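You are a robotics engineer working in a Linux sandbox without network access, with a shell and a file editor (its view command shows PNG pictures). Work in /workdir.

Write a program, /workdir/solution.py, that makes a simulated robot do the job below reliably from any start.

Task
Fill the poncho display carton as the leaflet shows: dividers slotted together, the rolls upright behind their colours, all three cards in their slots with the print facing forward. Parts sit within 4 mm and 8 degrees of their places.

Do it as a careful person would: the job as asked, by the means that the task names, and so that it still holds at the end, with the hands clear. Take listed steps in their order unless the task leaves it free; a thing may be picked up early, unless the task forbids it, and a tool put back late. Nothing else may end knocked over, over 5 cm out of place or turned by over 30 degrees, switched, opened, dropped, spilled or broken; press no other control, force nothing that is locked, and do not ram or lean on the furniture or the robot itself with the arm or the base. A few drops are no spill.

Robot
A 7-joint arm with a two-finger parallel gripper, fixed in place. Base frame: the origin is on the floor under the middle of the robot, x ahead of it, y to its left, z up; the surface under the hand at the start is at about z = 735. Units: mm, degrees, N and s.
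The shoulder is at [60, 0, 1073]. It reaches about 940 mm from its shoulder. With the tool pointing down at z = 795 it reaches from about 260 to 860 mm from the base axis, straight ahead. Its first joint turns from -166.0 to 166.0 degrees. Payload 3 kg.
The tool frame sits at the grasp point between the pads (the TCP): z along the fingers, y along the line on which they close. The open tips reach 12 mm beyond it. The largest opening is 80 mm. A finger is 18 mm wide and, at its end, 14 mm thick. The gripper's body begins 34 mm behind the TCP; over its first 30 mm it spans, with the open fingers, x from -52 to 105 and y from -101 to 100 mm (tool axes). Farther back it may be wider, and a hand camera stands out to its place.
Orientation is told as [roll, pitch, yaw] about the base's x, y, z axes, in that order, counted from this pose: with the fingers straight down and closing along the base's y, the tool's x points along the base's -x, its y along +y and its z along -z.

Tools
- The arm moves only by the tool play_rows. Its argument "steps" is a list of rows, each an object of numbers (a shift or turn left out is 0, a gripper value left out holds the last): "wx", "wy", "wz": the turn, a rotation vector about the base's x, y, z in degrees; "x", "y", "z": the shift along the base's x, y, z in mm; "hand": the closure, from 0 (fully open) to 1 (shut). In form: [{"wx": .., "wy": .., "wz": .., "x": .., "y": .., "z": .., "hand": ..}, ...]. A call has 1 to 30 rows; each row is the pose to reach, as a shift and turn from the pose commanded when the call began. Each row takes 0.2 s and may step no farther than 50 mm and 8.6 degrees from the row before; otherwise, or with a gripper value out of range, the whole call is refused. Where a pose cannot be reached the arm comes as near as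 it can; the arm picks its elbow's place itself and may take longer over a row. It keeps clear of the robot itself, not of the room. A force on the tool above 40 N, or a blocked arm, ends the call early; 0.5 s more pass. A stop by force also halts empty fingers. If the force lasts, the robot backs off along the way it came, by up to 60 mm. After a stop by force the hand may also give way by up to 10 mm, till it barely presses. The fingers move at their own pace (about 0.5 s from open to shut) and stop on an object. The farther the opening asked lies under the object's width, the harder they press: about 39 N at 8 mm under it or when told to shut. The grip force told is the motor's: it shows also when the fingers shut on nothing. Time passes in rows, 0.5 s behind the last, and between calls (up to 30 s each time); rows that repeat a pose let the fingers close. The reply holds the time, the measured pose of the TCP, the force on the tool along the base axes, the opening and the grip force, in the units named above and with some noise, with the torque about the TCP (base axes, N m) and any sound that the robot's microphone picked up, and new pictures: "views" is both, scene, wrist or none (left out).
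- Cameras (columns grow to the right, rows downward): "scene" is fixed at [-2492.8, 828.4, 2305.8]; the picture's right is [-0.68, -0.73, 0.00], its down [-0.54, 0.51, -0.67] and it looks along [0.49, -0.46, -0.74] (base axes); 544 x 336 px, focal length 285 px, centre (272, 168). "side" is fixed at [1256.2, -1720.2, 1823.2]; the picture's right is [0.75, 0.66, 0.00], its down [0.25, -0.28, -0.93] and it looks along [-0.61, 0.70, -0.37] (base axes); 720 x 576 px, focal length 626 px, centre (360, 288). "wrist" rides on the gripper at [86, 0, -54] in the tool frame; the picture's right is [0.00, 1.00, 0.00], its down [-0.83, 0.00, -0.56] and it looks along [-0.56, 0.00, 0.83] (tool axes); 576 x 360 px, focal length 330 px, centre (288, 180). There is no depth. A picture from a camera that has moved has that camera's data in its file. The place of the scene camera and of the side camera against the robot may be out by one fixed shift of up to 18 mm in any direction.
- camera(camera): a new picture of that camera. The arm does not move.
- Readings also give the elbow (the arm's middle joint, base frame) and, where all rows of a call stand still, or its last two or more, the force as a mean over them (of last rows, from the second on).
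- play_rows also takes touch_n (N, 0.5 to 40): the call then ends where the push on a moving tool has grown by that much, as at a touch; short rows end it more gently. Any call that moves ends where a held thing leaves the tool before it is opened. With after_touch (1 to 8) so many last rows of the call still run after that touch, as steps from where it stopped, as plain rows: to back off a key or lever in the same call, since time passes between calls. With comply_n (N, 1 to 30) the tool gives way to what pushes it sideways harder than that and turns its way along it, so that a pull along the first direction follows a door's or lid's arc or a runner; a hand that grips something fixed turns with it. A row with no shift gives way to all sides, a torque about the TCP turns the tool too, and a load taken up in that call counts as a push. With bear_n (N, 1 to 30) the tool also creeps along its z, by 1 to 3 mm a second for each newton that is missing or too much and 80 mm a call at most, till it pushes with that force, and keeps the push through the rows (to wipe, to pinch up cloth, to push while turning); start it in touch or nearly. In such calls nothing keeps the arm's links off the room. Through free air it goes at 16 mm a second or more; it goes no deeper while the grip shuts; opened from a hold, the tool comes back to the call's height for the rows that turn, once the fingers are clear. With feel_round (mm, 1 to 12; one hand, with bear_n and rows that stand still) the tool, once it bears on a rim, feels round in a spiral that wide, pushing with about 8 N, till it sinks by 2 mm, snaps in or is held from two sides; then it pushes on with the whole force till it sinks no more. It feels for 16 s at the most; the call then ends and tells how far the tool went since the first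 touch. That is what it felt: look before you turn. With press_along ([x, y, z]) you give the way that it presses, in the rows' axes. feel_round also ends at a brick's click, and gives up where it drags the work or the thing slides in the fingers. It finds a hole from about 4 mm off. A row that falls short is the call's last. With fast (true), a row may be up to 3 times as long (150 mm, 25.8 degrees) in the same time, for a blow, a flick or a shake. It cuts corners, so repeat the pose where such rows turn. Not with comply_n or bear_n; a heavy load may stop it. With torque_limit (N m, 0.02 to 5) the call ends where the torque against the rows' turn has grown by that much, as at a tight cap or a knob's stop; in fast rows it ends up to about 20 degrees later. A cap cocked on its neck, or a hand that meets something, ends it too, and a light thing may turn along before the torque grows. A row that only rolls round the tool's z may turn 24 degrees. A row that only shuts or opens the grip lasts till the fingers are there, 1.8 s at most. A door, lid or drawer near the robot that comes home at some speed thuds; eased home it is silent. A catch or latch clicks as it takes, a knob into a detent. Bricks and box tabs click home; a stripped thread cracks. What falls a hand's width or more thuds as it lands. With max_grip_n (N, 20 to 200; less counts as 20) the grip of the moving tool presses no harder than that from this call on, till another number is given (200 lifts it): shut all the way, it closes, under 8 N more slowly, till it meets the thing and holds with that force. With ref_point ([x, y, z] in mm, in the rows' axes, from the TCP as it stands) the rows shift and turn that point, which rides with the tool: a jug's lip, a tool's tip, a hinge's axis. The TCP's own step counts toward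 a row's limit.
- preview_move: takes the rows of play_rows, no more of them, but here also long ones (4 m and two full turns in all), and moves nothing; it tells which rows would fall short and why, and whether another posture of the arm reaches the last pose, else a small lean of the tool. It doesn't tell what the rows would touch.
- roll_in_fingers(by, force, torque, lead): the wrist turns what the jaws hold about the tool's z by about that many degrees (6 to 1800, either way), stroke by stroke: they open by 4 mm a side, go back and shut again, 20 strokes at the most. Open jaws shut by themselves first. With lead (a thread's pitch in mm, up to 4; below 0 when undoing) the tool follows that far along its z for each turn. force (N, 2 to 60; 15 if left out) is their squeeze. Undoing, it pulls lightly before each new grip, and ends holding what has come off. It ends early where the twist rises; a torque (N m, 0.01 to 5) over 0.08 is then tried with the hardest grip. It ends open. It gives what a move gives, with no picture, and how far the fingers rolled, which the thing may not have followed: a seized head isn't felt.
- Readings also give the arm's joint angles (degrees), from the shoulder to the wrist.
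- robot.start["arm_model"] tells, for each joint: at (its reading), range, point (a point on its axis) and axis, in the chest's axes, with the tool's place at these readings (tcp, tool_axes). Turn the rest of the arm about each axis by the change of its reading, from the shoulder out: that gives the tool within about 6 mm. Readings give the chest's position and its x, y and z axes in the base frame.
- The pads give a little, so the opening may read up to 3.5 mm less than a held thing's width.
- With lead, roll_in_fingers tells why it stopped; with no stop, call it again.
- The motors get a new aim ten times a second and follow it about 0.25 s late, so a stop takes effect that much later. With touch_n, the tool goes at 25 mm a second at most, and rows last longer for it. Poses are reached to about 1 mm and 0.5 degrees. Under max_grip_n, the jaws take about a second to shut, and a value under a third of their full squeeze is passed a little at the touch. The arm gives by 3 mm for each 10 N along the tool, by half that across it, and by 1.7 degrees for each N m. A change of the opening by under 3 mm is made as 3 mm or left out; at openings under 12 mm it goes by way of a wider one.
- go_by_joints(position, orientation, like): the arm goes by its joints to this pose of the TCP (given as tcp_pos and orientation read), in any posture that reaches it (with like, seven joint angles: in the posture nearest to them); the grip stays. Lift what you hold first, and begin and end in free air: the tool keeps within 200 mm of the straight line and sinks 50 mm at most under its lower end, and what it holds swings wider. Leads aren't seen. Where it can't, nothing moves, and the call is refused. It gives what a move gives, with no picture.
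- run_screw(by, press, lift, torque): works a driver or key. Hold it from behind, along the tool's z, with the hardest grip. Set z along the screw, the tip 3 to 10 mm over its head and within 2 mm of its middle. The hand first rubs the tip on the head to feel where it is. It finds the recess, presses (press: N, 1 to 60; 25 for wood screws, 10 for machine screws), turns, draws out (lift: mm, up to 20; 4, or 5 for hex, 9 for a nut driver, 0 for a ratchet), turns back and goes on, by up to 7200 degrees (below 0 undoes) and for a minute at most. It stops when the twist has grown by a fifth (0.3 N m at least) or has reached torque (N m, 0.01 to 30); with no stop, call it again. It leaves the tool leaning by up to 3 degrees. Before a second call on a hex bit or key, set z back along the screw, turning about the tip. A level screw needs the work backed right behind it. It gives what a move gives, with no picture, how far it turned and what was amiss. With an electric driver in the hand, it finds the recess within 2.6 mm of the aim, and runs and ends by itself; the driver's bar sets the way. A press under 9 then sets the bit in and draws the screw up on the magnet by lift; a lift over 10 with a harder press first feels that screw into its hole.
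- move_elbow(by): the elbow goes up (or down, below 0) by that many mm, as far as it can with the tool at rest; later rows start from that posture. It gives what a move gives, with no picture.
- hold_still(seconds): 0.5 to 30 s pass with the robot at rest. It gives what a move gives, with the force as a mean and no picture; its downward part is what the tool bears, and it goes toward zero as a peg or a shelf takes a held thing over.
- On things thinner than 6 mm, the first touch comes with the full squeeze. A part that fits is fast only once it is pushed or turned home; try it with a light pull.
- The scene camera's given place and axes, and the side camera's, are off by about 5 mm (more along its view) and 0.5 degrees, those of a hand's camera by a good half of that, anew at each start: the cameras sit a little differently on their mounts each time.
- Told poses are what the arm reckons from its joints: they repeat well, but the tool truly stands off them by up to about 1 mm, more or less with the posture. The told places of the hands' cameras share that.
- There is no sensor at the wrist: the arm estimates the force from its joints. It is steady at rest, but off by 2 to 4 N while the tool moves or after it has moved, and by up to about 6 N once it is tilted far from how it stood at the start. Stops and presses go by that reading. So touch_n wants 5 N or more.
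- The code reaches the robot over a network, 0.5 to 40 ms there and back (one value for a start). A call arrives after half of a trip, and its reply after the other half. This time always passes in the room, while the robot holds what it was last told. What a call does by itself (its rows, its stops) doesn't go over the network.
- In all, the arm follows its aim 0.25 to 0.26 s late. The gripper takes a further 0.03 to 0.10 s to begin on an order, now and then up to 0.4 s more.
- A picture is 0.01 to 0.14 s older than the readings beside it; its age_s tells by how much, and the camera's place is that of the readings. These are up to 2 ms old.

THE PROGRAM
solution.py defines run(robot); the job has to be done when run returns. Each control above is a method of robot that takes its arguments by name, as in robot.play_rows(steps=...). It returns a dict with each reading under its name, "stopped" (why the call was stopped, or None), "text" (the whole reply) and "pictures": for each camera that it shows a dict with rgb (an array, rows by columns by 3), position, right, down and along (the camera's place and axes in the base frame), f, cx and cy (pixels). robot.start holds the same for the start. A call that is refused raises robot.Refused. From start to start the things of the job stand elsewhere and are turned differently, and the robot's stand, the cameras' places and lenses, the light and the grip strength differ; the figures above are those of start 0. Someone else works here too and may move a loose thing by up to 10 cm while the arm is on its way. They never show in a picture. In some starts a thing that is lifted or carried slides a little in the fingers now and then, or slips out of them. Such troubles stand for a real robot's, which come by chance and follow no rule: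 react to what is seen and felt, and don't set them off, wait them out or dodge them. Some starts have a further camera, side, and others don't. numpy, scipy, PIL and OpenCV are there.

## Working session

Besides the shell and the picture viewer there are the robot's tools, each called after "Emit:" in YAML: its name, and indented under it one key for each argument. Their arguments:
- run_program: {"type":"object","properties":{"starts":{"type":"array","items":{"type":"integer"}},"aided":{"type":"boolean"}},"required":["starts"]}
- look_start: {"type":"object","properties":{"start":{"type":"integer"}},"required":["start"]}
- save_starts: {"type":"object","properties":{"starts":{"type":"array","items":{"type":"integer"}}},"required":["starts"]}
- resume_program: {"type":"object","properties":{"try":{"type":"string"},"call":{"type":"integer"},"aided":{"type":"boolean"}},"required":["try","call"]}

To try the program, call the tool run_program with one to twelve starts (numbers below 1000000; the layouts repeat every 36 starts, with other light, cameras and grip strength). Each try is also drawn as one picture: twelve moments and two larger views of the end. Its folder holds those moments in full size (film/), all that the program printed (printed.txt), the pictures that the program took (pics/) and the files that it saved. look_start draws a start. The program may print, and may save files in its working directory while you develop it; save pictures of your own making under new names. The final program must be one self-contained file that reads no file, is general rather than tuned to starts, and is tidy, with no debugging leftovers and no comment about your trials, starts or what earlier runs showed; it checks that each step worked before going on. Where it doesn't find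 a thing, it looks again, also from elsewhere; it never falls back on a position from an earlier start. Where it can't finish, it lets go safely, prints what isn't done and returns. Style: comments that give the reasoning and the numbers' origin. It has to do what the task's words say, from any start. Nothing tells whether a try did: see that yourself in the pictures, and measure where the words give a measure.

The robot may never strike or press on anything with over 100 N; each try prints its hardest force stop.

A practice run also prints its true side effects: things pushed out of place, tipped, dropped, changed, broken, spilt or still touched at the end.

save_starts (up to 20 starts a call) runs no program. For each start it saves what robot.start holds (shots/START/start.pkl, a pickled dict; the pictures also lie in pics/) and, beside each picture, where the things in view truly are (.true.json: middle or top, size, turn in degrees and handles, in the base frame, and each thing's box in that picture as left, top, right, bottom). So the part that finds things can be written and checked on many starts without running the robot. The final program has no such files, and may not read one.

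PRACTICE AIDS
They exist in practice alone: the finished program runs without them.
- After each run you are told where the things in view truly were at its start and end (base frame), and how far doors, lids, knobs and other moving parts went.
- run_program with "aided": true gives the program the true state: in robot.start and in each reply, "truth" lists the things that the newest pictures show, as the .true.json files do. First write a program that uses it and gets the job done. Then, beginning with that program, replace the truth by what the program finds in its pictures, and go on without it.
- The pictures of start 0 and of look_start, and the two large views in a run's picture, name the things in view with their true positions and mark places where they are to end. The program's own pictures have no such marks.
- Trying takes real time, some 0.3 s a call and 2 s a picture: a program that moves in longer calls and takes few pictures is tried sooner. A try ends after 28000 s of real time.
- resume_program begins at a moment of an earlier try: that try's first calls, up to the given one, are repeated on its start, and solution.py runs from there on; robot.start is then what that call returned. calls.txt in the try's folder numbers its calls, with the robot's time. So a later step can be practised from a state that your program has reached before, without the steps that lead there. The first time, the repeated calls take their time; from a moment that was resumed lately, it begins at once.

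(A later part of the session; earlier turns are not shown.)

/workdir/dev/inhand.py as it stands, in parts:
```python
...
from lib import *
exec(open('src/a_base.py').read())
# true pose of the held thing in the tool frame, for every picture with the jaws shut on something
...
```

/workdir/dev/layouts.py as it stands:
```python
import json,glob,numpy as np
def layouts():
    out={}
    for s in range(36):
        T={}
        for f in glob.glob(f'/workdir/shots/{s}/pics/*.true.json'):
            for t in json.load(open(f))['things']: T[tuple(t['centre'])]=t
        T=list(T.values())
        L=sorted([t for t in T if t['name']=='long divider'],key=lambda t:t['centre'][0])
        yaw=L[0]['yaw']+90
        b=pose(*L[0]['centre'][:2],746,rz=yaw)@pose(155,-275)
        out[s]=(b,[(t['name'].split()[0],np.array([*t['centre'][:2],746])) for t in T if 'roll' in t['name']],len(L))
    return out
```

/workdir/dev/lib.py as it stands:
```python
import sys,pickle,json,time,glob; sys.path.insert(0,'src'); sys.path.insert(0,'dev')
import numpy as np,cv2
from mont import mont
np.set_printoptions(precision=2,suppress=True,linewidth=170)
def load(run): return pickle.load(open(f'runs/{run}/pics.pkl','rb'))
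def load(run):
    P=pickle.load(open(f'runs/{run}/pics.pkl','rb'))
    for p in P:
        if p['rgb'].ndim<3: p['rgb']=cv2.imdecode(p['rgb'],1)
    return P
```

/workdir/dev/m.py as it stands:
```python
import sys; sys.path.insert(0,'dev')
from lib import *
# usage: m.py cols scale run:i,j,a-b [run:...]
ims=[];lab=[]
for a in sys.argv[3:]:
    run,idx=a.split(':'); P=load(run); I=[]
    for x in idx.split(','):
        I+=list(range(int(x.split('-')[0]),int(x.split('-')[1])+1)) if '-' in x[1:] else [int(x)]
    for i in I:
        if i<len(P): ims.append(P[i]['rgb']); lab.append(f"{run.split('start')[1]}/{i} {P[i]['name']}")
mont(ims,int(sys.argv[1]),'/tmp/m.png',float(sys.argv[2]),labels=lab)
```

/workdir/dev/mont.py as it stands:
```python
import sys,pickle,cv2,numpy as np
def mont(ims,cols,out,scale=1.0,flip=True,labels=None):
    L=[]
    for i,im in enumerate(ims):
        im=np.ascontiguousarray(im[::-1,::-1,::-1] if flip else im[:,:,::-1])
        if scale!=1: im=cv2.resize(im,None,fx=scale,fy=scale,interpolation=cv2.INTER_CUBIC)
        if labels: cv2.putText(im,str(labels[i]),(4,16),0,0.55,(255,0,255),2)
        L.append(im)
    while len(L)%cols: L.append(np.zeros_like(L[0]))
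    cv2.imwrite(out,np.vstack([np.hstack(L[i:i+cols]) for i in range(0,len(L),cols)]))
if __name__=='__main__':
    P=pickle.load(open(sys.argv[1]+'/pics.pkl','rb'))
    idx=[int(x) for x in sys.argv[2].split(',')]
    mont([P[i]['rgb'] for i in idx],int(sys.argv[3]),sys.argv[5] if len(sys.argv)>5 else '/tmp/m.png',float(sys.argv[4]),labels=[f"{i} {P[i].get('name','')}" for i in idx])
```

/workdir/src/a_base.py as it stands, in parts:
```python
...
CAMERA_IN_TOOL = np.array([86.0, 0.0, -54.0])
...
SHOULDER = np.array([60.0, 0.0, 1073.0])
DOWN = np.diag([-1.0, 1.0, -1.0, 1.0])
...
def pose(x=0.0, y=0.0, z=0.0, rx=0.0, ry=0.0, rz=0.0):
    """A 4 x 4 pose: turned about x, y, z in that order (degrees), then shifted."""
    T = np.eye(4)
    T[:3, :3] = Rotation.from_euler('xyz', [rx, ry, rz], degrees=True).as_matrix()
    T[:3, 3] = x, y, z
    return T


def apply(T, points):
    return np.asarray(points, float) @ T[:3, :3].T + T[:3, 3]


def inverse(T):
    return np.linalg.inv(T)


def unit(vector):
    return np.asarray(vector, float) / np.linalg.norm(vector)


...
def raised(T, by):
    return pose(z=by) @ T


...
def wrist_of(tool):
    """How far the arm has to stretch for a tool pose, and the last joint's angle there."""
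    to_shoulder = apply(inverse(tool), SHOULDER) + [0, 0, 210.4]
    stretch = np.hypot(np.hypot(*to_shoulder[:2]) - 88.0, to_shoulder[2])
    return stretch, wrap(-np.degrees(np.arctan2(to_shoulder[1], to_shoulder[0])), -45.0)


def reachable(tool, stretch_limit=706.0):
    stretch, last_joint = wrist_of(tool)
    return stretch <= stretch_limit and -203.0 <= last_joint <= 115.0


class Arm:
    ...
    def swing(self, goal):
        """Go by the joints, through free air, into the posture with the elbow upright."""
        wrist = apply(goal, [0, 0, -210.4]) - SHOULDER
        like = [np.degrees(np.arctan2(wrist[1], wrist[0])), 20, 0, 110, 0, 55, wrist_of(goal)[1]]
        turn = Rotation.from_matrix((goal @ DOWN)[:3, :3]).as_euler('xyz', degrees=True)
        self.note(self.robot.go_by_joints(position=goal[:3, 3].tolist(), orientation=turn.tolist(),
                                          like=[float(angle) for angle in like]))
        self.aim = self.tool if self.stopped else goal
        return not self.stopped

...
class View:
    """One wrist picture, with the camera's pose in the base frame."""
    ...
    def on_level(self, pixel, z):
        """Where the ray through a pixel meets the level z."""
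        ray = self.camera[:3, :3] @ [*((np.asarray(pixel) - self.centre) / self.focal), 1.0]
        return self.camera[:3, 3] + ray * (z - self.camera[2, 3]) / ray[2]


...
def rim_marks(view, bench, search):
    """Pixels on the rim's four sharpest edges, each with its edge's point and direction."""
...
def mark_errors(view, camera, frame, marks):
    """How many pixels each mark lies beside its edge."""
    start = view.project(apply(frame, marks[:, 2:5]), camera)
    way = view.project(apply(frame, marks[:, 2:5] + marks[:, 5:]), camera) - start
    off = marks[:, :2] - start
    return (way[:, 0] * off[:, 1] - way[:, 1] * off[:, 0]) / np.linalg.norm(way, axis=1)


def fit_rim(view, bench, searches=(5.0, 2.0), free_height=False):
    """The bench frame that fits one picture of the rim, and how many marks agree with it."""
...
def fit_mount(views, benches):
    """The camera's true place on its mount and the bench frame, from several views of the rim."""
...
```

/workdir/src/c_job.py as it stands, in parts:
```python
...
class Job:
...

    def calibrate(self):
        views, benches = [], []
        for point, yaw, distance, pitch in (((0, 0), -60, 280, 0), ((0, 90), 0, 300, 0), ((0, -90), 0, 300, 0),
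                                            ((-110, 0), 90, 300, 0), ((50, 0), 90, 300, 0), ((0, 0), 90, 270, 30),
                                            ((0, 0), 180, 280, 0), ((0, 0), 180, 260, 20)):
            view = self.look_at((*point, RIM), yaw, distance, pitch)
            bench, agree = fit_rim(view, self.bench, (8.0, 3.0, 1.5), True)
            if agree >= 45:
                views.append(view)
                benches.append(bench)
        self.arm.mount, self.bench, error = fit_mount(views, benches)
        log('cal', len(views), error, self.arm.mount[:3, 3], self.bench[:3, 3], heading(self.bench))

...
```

```bash
cd /workdir; cat > /tmp/t2.py <<'EOF'
import sys; sys.path.insert(0,'dev')
from lib import *
exec(open('src/a_base.py').read())
def ang(T): return Rotation.from_matrix(T[:3,:3]).as_rotvec(degrees=True)
np.set_printoptions(precision=2)
for run in ('012_start1','012_start2','012_start3','012_start4','012_start5','012_start6','011_start0'):
    P=load(run)
    # base-frame offset of the told camera against tool * nominal
    D=np.array([np.array(p['position'])-apply(p['tool'],CAMERA_IN_TOOL) for p in P]); print(run,'offset',D.mean(0),D.std(0))
    C=[p for p in P if 'calibrate' in p['who']]
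    for mode in (0,1):
        V=[];B=[]
        for p in C:
            if mode: p=dict(p,position=apply(p['tool'],CAMERA_IN_TOOL))
            v=View(p,np.eye(4)); b,a=fit_rim(v,p['bench'],(8.,3.,1.5),True); V.append(v); B.append(b)
        m,b,e=fit_mount(V,B)
        E=[]
        for v in V:
            v.camera=v.told@m; bb,a=fit_rim(v,b,(1.5,)); E.append((inverse(b)@bb)[:2,3])
        print('  ',mode,round(e,3),m[:3,3],ang(m),b[:3,3],'view spread',np.std(E,0))
print(repr(P[3]['right']),P[3]['position'])
EOF
python3 /tmp/t2.py
```

```text
012_start1 offset [ 0.52 -0.52 -0.62] [0.18 0.19 0.17]
   0 0.142 [-0.62 -2.37 -1.05] [ 0.06 -0.02  0.  ] [400.46 469.6  745.97] view spread [0.15 0.1 ]
   1 0.163 [-0.43 -2.65 -1.11] [ 0.05 -0.05 -0.04] [400.06 470.   746.4 ] view spread [0.1  0.14]
012_start2 offset [-0.39  0.36 -0.68] [0.17 0.16 0.13]
   0 0.192 [ 0.04  0.78 -0.71] [ 0.15 -0.27  0.11] [435.22 506.32 746.15] view spread [0.19 0.17]
   1 0.176 [-0.03  0.81 -1.41] [ 0.12 -0.25  0.13] [435.58 505.79 747.51] view spread [0.13 0.17]
012_start3 offset [-0.34  0.29 -0.51] [0.24 0.19 0.16]
   0 0.278 [ 0.87 -1.58  7.75] [-0.1   0.1   0.15] [435.26 506.72 745.17] view spread [0.17 0.36]
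   1 0.251 [ 0.56 -1.33  7.37] [-0.05  0.16  0.08] [435.73 506.26 745.98] view spread [0.12 0.35]
012_start4 offset [ 0.58 -0.57 -0.67] [0.22 0.16 0.15]
   0 0.17 [-2.74 -0.91  1.25] [0.19 0.28 0.02] [470.53 470.44 746.51] view spread [0.08 0.12]
   1 0.175 [-2.64 -1.09  0.75] [0.15 0.25 0.11] [469.94 470.94 747.71] view spread [0.09 0.14]
012_start5 offset [-0.47  0.3  -0.72] [0.18 0.2  0.15]
   0 0.172 [-2.07  2.42 -2.45] [-0.05 -0.29 -0.2 ] [470.31 470.13 745.87] view spread [0.11 0.12]
   1 0.174 [-1.62  2.46 -2.95] [-0.03 -0.36 -0.23] [470.65 469.54 746.91] view spread [0.11 0.11]
012_start6 offset [ 0.56 -0.51 -0.59] [0.2  0.16 0.17]
   0 0.144 [ 0.94  1.36 -0.22] [0.08 0.18 0.01] [364.38 434.64 745.76] view spread [0.15 0.09]
   1 0.188 [ 0.84  1.65 -1.09] [ 0.1   0.2  -0.02] [363.72 435.02 747.04] view spread [0.13 0.14]
011_start0 offset [-0.36 -0.71 -0.66] [0.16 0.19 0.16]
   0 0.18 [-1.68  2.2   2.41] [0.02 0.12 0.09] [398.97 469.47 745.35] view spread [0.1  0.14]
   1 0.173 [-1.69  2.66  1.11] [0.03 0.12 0.05] [399.31 470.02 747.32] view spread [0.1 0.1]
array([-0.71,  0.71, -0.  ]) [ 213.1  410.4 1057.4]
```

```bash
cd /workdir; cat > /tmp/t2.py <<'EOF'
import sys; sys.path.insert(0,'dev')
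from lib import *
exec(open('src/a_base.py').read())
def ang(T): return Rotation.from_matrix(T[:3,:3]).as_rotvec(degrees=True)
np.set_printoptions(precision=2)
def project(self, points, camera=None):
    seen = apply(inverse(self.camera if camera is None else camera), points)
    xy=seen[..., :2] / np.maximum(seen[..., 2:], 1.0)
    return self.centre + L[2:4] + self.focal*(1+L[0]/100) * xy*(1+L[1]/100*(xy**2).sum(-1,keepdims=True).clip(0,2))
View.project=project
for run in ('012_start1','012_start2','012_start3','012_start4','012_start5','012_start6','011_start0'):
    P=load(run); L=np.zeros(4)
    C=[p for p in P if 'calibrate' in p['who']]
    V=[];B=[]
    for p in C:
        p=dict(p,position=apply(p['tool'],CAMERA_IN_TOOL))
        v=View(p,np.eye(4)); b,a=fit_rim(v,p['bench'],(8.,3.,1.5),True); V.append(v); B.append(b)
    marks = [rim_marks(view, bench, 1.5) for view, bench in zip(V,B)]
    print(run,C[0]['f'],[len(m) for m in marks])
    for free in ((0,0,0,0),(1,0,0,0),(0,1,0,0),(1,1,0,0),(1,1,1,1)):
        def errors(p):
            L[:]=p[10:]*free
            mount,bench=pose(*p[:6]), B[0] @ pose(*p[6:9], rz=p[9])
            return np.concatenate([mark_errors(view, view.told @ mount, bench, seen) for view, seen in zip(V, marks)]+[0.01*p[10:]])
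        fit = least_squares(errors, np.zeros(14), loss='soft_l1', f_scale=0.3)
        fit = least_squares(errors, fit.x, loss='cauchy', f_scale=0.4)
        p=fit.x
        print('  ',free,round(np.median(np.abs(fit.fun)),3),p[:6],p[10:],(B[0] @ pose(*p[6:9], rz=p[9]))[:3,3])
EOF
python3 /tmp/t2.py
```

```text
012_start1 329.6 [66, 68, 68, 68, 68, 68, 68, 68]
   (0, 0, 0, 0) 0.162 [-0.43 -2.65 -1.11  0.05 -0.05 -0.04] [0. 0. 0. 0.] [400.06 470.   746.4 ]
   (1, 0, 0, 0) 0.159 [-0.46 -2.56 -0.63  0.07 -0.04 -0.04] [-0.19  0.    0.    0.  ] [400.05 469.99 746.43]
   (0, 1, 0, 0) 0.149 [-0.47 -2.7  -1.04  0.05 -0.04 -0.04] [ 0.   -0.09  0.    0.  ] [400.05 470.   746.39]
   (1, 1, 0, 0) 0.158 [-0.48 -2.62 -0.7   0.06 -0.04 -0.04] [-0.14 -0.06  0.    0.  ] [400.05 470.   746.42]
   (1, 1, 1, 1) 0.167 [-0.23 -2.66 -1.32 -0.09 -0.02 -0.03] [ 0.15 -0.16  0.44  0.95] [400.06 470.01 746.25]
012_start2 329.6 [68, 68, 68, 68, 68, 68, 68, 68]
   (0, 0, 0, 0) 0.173 [-0.03  0.81 -1.41  0.12 -0.25  0.13] [0. 0. 0. 0.] [435.58 505.79 747.51]
   (1, 0, 0, 0) 0.171 [-0.03  0.85 -1.15  0.13 -0.25  0.13] [-0.1  0.   0.   0. ] [435.58 505.79 747.52]
   (0, 1, 0, 0) 0.173 [-0.03  0.81 -1.42  0.12 -0.25  0.13] [0. 0. 0. 0.] [435.58 505.79 747.51]
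   (1, 1, 0, 0) 0.172 [-0.03  0.88 -1.12  0.13 -0.25  0.13] [-0.12  0.03  0.    0.  ] [435.58 505.79 747.53]
   (1, 1, 1, 1) 0.176 [ 0.42  0.86 -1.56  0.04 -0.23  0.14] [ 0.1  -0.06  0.66  0.61] [435.6  505.8  747.38]
012_start3 329.6 [65, 68, 68, 68, 68, 68, 68, 68]
   (0, 0, 0, 0) 0.249 [ 0.56 -1.33  7.37 -0.04  0.16  0.08] [0. 0. 0. 0.] [435.73 506.26 745.98]
   (1, 0, 0, 0) 0.25 [ 0.56 -1.33  7.36 -0.05  0.16  0.08] [0.01 0.   0.   0.  ] [435.73 506.26 745.98]
   (0, 1, 0, 0) 0.253 [ 0.52 -1.48  7.53 -0.07  0.16  0.08] [ 0.   -0.21  0.    0.  ] [435.73 506.27 745.99]
   (1, 1, 0, 0) 0.253 [ 0.5  -1.61  7.03 -0.1   0.16  0.08] [ 0.22 -0.27  0.    0.  ] [435.73 506.28 745.95]
   (1, 1, 1, 1) 0.244 [ 1.37 -2.04  5.17 -0.5   0.27  0.08] [ 1.09 -0.64  1.81  2.13] [435.73 506.36 745.54]
012_start4 329.6 [67, 68, 68, 68, 68, 68, 68, 68]
   (0, 0, 0, 0) 0.171 [-2.64 -1.09  0.75  0.15  0.25  0.11] [0. 0. 0. 0.] [469.94 470.94 747.71]
   (1, 0, 0, 0) 0.172 [-2.64 -1.14  0.47  0.14  0.25  0.11] [0.11 0.   0.   0.  ] [469.94 470.94 747.69]
   (0, 1, 0, 0) 0.174 [-2.7  -1.21  0.91  0.13  0.26  0.11] [ 0.   -0.18  0.    0.  ] [469.94 470.94 747.7 ]
   (1, 1, 0, 0) 0.166 [-2.71 -1.42  0.1   0.09  0.26  0.11] [ 0.34 -0.28  0.    0.  ] [469.94 470.95 747.64]
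   (1, 1, 1, 1) 0.158 [-2.48 -1.5  -1.15 -0.18  0.28  0.11] [ 0.87 -0.42  0.41  1.61] [469.94 470.96 747.42]
012_start5 329.6 [67, 68, 66, 68, 68, 68, 44, 43]
   (0, 0, 0, 0) 0.172 [-1.62  2.46 -2.95 -0.03 -0.36 -0.23] [0. 0. 0. 0.] [470.65 469.54 746.91]
   (1, 0, 0, 0) 0.159 [-1.6   2.69 -1.15  0.01 -0.36 -0.22] [-0.72  0.    0.    0.  ] [470.63 469.53 747.06]
   (0, 1, 0, 0) 0.17 [-1.64  2.32 -2.79 -0.06 -0.36 -0.23] [ 0.   -0.19  0.    0.  ] [470.65 469.55 746.9 ]
   (1, 1, 0, 0) 0.161 [-1.62  2.61 -1.19 -0.   -0.36 -0.22] [-0.67 -0.09  0.    0.  ] [470.64 469.54 747.04]
   (1, 1, 1, 1) 0.154 [-1.87  2.66 -0.42  0.17 -0.38 -0.23] [-0.99 -0.01 -0.39 -0.99] [470.65 469.52 747.17]
012_start6 329.6 [66, 68, 68, 68, 68, 68, 68, 68]
   (0, 0, 0, 0) 0.184 [ 0.84  1.65 -1.09  0.1   0.2  -0.02] [0. 0. 0. 0.] [363.72 435.02 747.04]
   (1, 0, 0, 0) 0.18 [ 0.82  1.49 -1.95  0.06  0.2  -0.02] [0.34 0.   0.   0.  ] [363.72 435.03 746.97]
   (0, 1, 0, 0) 0.182 [ 0.83  1.63 -1.07  0.09  0.2  -0.02] [ 0.   -0.03  0.    0.  ] [363.72 435.02 747.04]
   (1, 1, 0, 0) 0.177 [ 0.77  1.35 -2.15  0.04  0.21 -0.02] [ 0.46 -0.14  0.    0.  ] [363.73 435.04 746.96]
   (1, 1, 1, 1) 0.175 [ 0.6   1.34 -2.37 -0.01  0.2  -0.03] [ 0.55 -0.16 -0.26  0.28] [363.72 435.04 746.93]
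011_start0 329.6 [66, 68, 68, 68, 68, 68, 68, 68]
   (0, 0, 0, 0) 0.173 [-1.69  2.66  1.11  0.03  0.12  0.05] [0. 0. 0. 0.] [399.31 470.02 747.32]
   (1, 0, 0, 0) 0.166 [-1.69  2.75  1.63  0.05  0.12  0.06] [-0.2  0.   0.   0. ] [399.3  470.01 747.35]
   (0, 1, 0, 0) 0.166 [-1.75  2.53  1.31  0.01  0.13  0.06] [ 0.   -0.25  0.    0.  ] [399.3  470.02 747.31]
   (1, 1, 0, 0) 0.166 [-1.75  2.51  1.27  0.01  0.13  0.06] [ 0.02 -0.26  0.    0.  ] [399.3  470.03 747.3 ]
   (1, 1, 1, 1) 0.162 [-2.11  2.51  1.23 -0.    0.1   0.06] [ 0.03 -0.27 -0.61  0.05] [399.29 470.03 747.32]
```

```bash
cd /workdir; cat > /tmp/t.py <<'EOF'
import sys; sys.path.insert(0,'dev')
from lib import *
exec(open('src/a_base.py').read()+open('dev/layouts.py').read())
done=set()
for s,(b,rolls,n) in layouts().items():
    key=tuple((apply(inverse(b),SHOULDER)[:2]/10).round())
    if key in done: continue
    done.add(key)
    rack=b@pose(-155,275)
    res=[]
    for name,st,h,offs in (('s3',pose(172.5),44,(0,)),('hdr',pose(271),110,(0,-45,-90)),('one',pose(224,-55),58,(0,)),('new',pose(224,55),58,(0,-12))):
        r=[]
        for off in offs:
            o=[]
            for side in (90,-90):
                t=next((t for t in range(0,60,2) if all(reachable(raised(rack@st@pose(ry=-2.5)@pose(0,off,h,rx=t)@pose(rz=side)@DOWN,up),708) for up in (0,20))),99)
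                o.append(t)
            r.append('%d/%d'%tuple(o))
        res.append(f'{name}{r}'.replace("'",""))
    print(s,key,*res)
    if s in (7,19):
        for st,h,offs in ((pose(271),110,(0,-45,-90)),(pose(224,55),58,(0,-12))):
            for off in offs: print('   ',off,[round(wrist_of(rack@st@pose(ry=-2.5)@pose(0,off,h,rx=t)@pose(rz=-90)@DOWN)[0]) for t in range(0,70,10)])
EOF
python3 /tmp/t.py
```

```text
0 (np.float64(-57.0), np.float64(-9.0)) s3[0/18] hdr[0/12, 0/4, 0/0] one[0/6] new[0/22, 0/20]
2 (np.float64(-62.0), np.float64(-9.0)) s3[0/14] hdr[12/12, 0/0, 0/0] one[0/0] new[4/18, 2/18]
4 (np.float64(-62.0), np.float64(-4.0)) s3[0/6] hdr[0/0, 0/0, 0/0] one[0/0] new[0/12, 0/10]
6 (np.float64(-52.0), np.float64(-9.0)) s3[0/22] hdr[0/18, 0/8, 0/0] one[0/10] new[0/26, 0/24]
7 (np.float64(-67.0), np.float64(-4.0)) s3[0/2] hdr[99/99, 30/30, 14/14] one[0/0] new[22/22, 16/16]
    0 [749, 737, 727, 719, 714, 712, 713]
    -45 [733, 722, 714, 708, 705, 704, 706]
    -90 [719, 710, 704, 699, 697, 698, 701]
    0 [734, 719, 708, 700, 695, 693, 694]
    -12 [728, 715, 703, 695, 691, 689, 691]
12 (np.float64(-52.0), np.float64(-19.0)) s3[0/32] hdr[0/32, 0/26, 0/18] one[0/24] new[0/36, 0/36]
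13 (np.float64(-62.0), np.float64(-14.0)) s3[0/22] hdr[30/30, 14/14, 0/0] one[0/10] new[22/26, 18/24]
14 (np.float64(-57.0), np.float64(1.0)) s3[0/0] hdr[0/0, 0/0, 0/0] one[0/0] new[0/6, 0/4]
16 (np.float64(-67.0), np.float64(1.0)) s3[0/0] hdr[28/28, 12/12, 0/0] one[0/0] new[4/4, 0/0]
17 (np.float64(-52.0), np.float64(-14.0)) s3[0/28] hdr[0/24, 0/18, 0/10] one[0/18] new[0/32, 0/30]
18 (np.float64(-52.0), np.float64(1.0)) s3[0/6] hdr[0/0, 0/0, 0/0] one[0/0] new[0/12, 0/8]
19 (np.float64(-67.0), np.float64(-9.0)) s3[0/10] hdr[99/99, 99/99, 34/34] one[2/2] new[99/99, 42/42]
    0 [770, 755, 744, 735, 728, 725, 725]
    -45 [751, 739, 728, 721, 716, 714, 715]
    -90 [735, 724, 715, 709, 706, 705, 707]
    0 [758, 742, 729, 719, 713, 710, 710]
    -12 [752, 736, 724, 714, 708, 705, 706]
20 (np.float64(-57.0), np.float64(-14.0)) s3[0/24] hdr[0/22, 0/14, 0/4] one[0/14] new[0/28, 0/26]
26 (np.float64(-52.0), np.float64(-4.0)) s3[0/14] hdr[0/8, 0/0, 0/0] one[0/0] new[0/20, 0/18]
32 (np.float64(-56.0), np.float64(5.0)) s3[0/0] hdr[0/0, 0/0, 0/0] one[0/0] new[0/0, 0/0]
35 (np.float64(-57.0), np.float64(-19.0)) s3[0/30] hdr[14/28, 2/22, 0/14] one[0/22] new[14/34, 10/32]
```

```bash
cd /workdir; python3 dev/m.py 2 1.5 011_start0:105,95,124,113
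```

```text
(no output)
```

View /tmp/m.png

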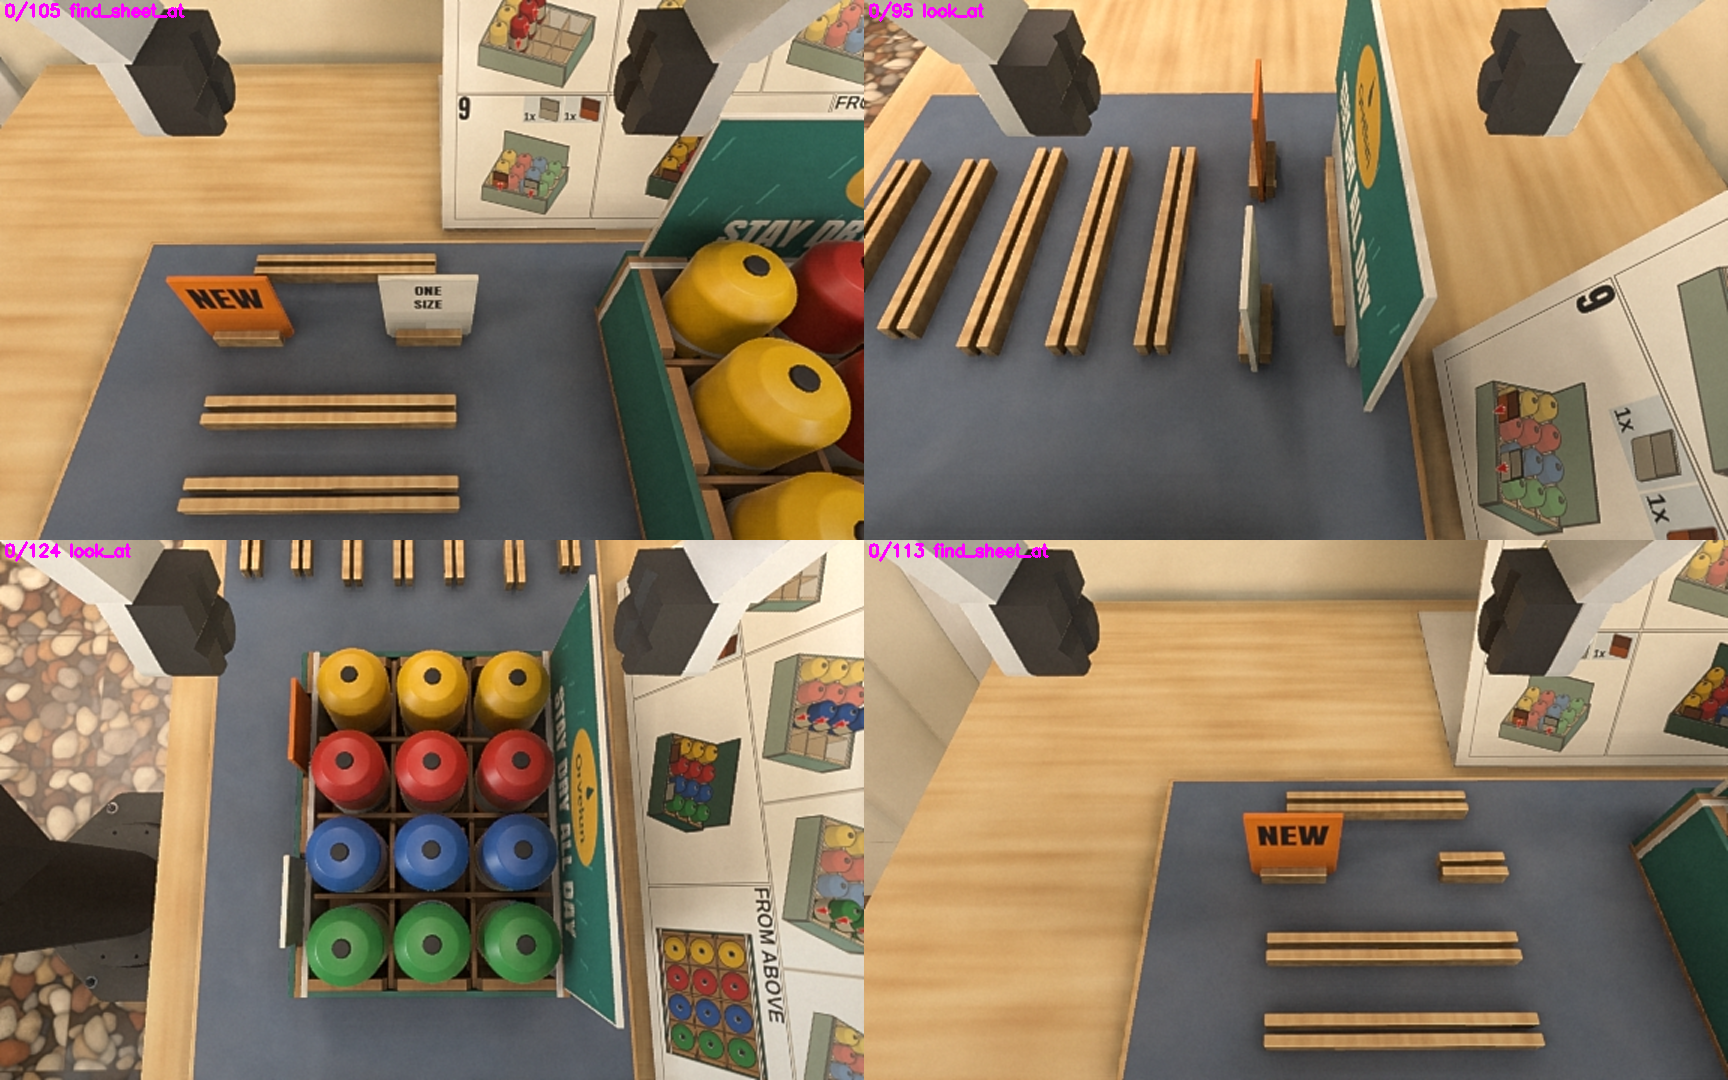

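```bash
cd /workdir; cat > /tmp/t.py <<'EOF'
import sys; sys.path.insert(0,'dev')
from lib import *
exec(open('src/a_base.py').read())
P=load('011_start0'); b=P[9]['bench']
def ray(i,x,y):
    v=View(P[i],P[i]['mount']); px=np.array([575-x/1.5,359-y/1.5])
    d=v.camera[:3,:3]@[*((px-v.centre)/v.focal),1]; B=inverse(b)
    return apply(B,v.camera[:3,3]),B[:3,:3]@unit(d)
def tri(*obs):
    A=0;c=0
    for o in obs:
        p,d=ray(*o); M=np.eye(3)-np.outer(d,d); A=A+M; c=c+M@p
    X=np.linalg.solve(A,c); return X,[round(float(np.linalg.norm(np.cross(X-ray(*o)[0],ray(*o)[1]))),1) for o in obs]
print('corner',tri((105,443,228),(95,1433-864,350),(113,1456-864,765-540)))
print('nine',tri((105,463,108),(95,1595-864,298)))
print('ONE top',tri((124,286,856-540),(123,int((899-576)*1.5),int((1324-1080)*1.5))))
print('NEW top',tri((124,293,765-540),(123,int((831-576)*1.5),int((1324-1080)*1.5))))
print('hdr top',tri((124,620,1025-540),(123,int((985-576)*1.5),int((1128-1080)*1.5))))
for i,x,y in ((113,1171-864,781-540),(124,200,1000-540),(124,632,1000-540)):
    p,d=ray(i,x,y); print(p-d*p[2]/d[2])
P=load('009_start0'); b=P[10]['bench']
v=View(P[11],P[10]['mount']); 
for x,y in ((1403-1152,84),(1570-1152,328),(1538-1152,95)): print(apply(inverse(b),v.on_level((575-x,359-y),740)))
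EOF
python3 /tmp/t.py
```

```text
corner (array([162.01, 209.  ,  -8.82]), [0.2, 0.4, 0.2])
nine (array([204.93, 196.15,  64.99]), [0.0, 0.0])
ONE top (array([-85.29, -30.21,  96.65]), [1.8, 1.8])
NEW top (array([-83.8 ,  23.17,  95.31]), [0.4, 0.4])
hdr top (array([  81.69, -113.38,  150.85]), [0.6, 0.6])
[141.21 415.91   0.  ]
[-174.2  -130.69    0.  ]
[ 145.59 -134.38    0.  ]
[ 158.33 -212.64   -5.04]
[-185.76 -416.81   -5.04]
[ 138.15 -419.48   -5.04]
```

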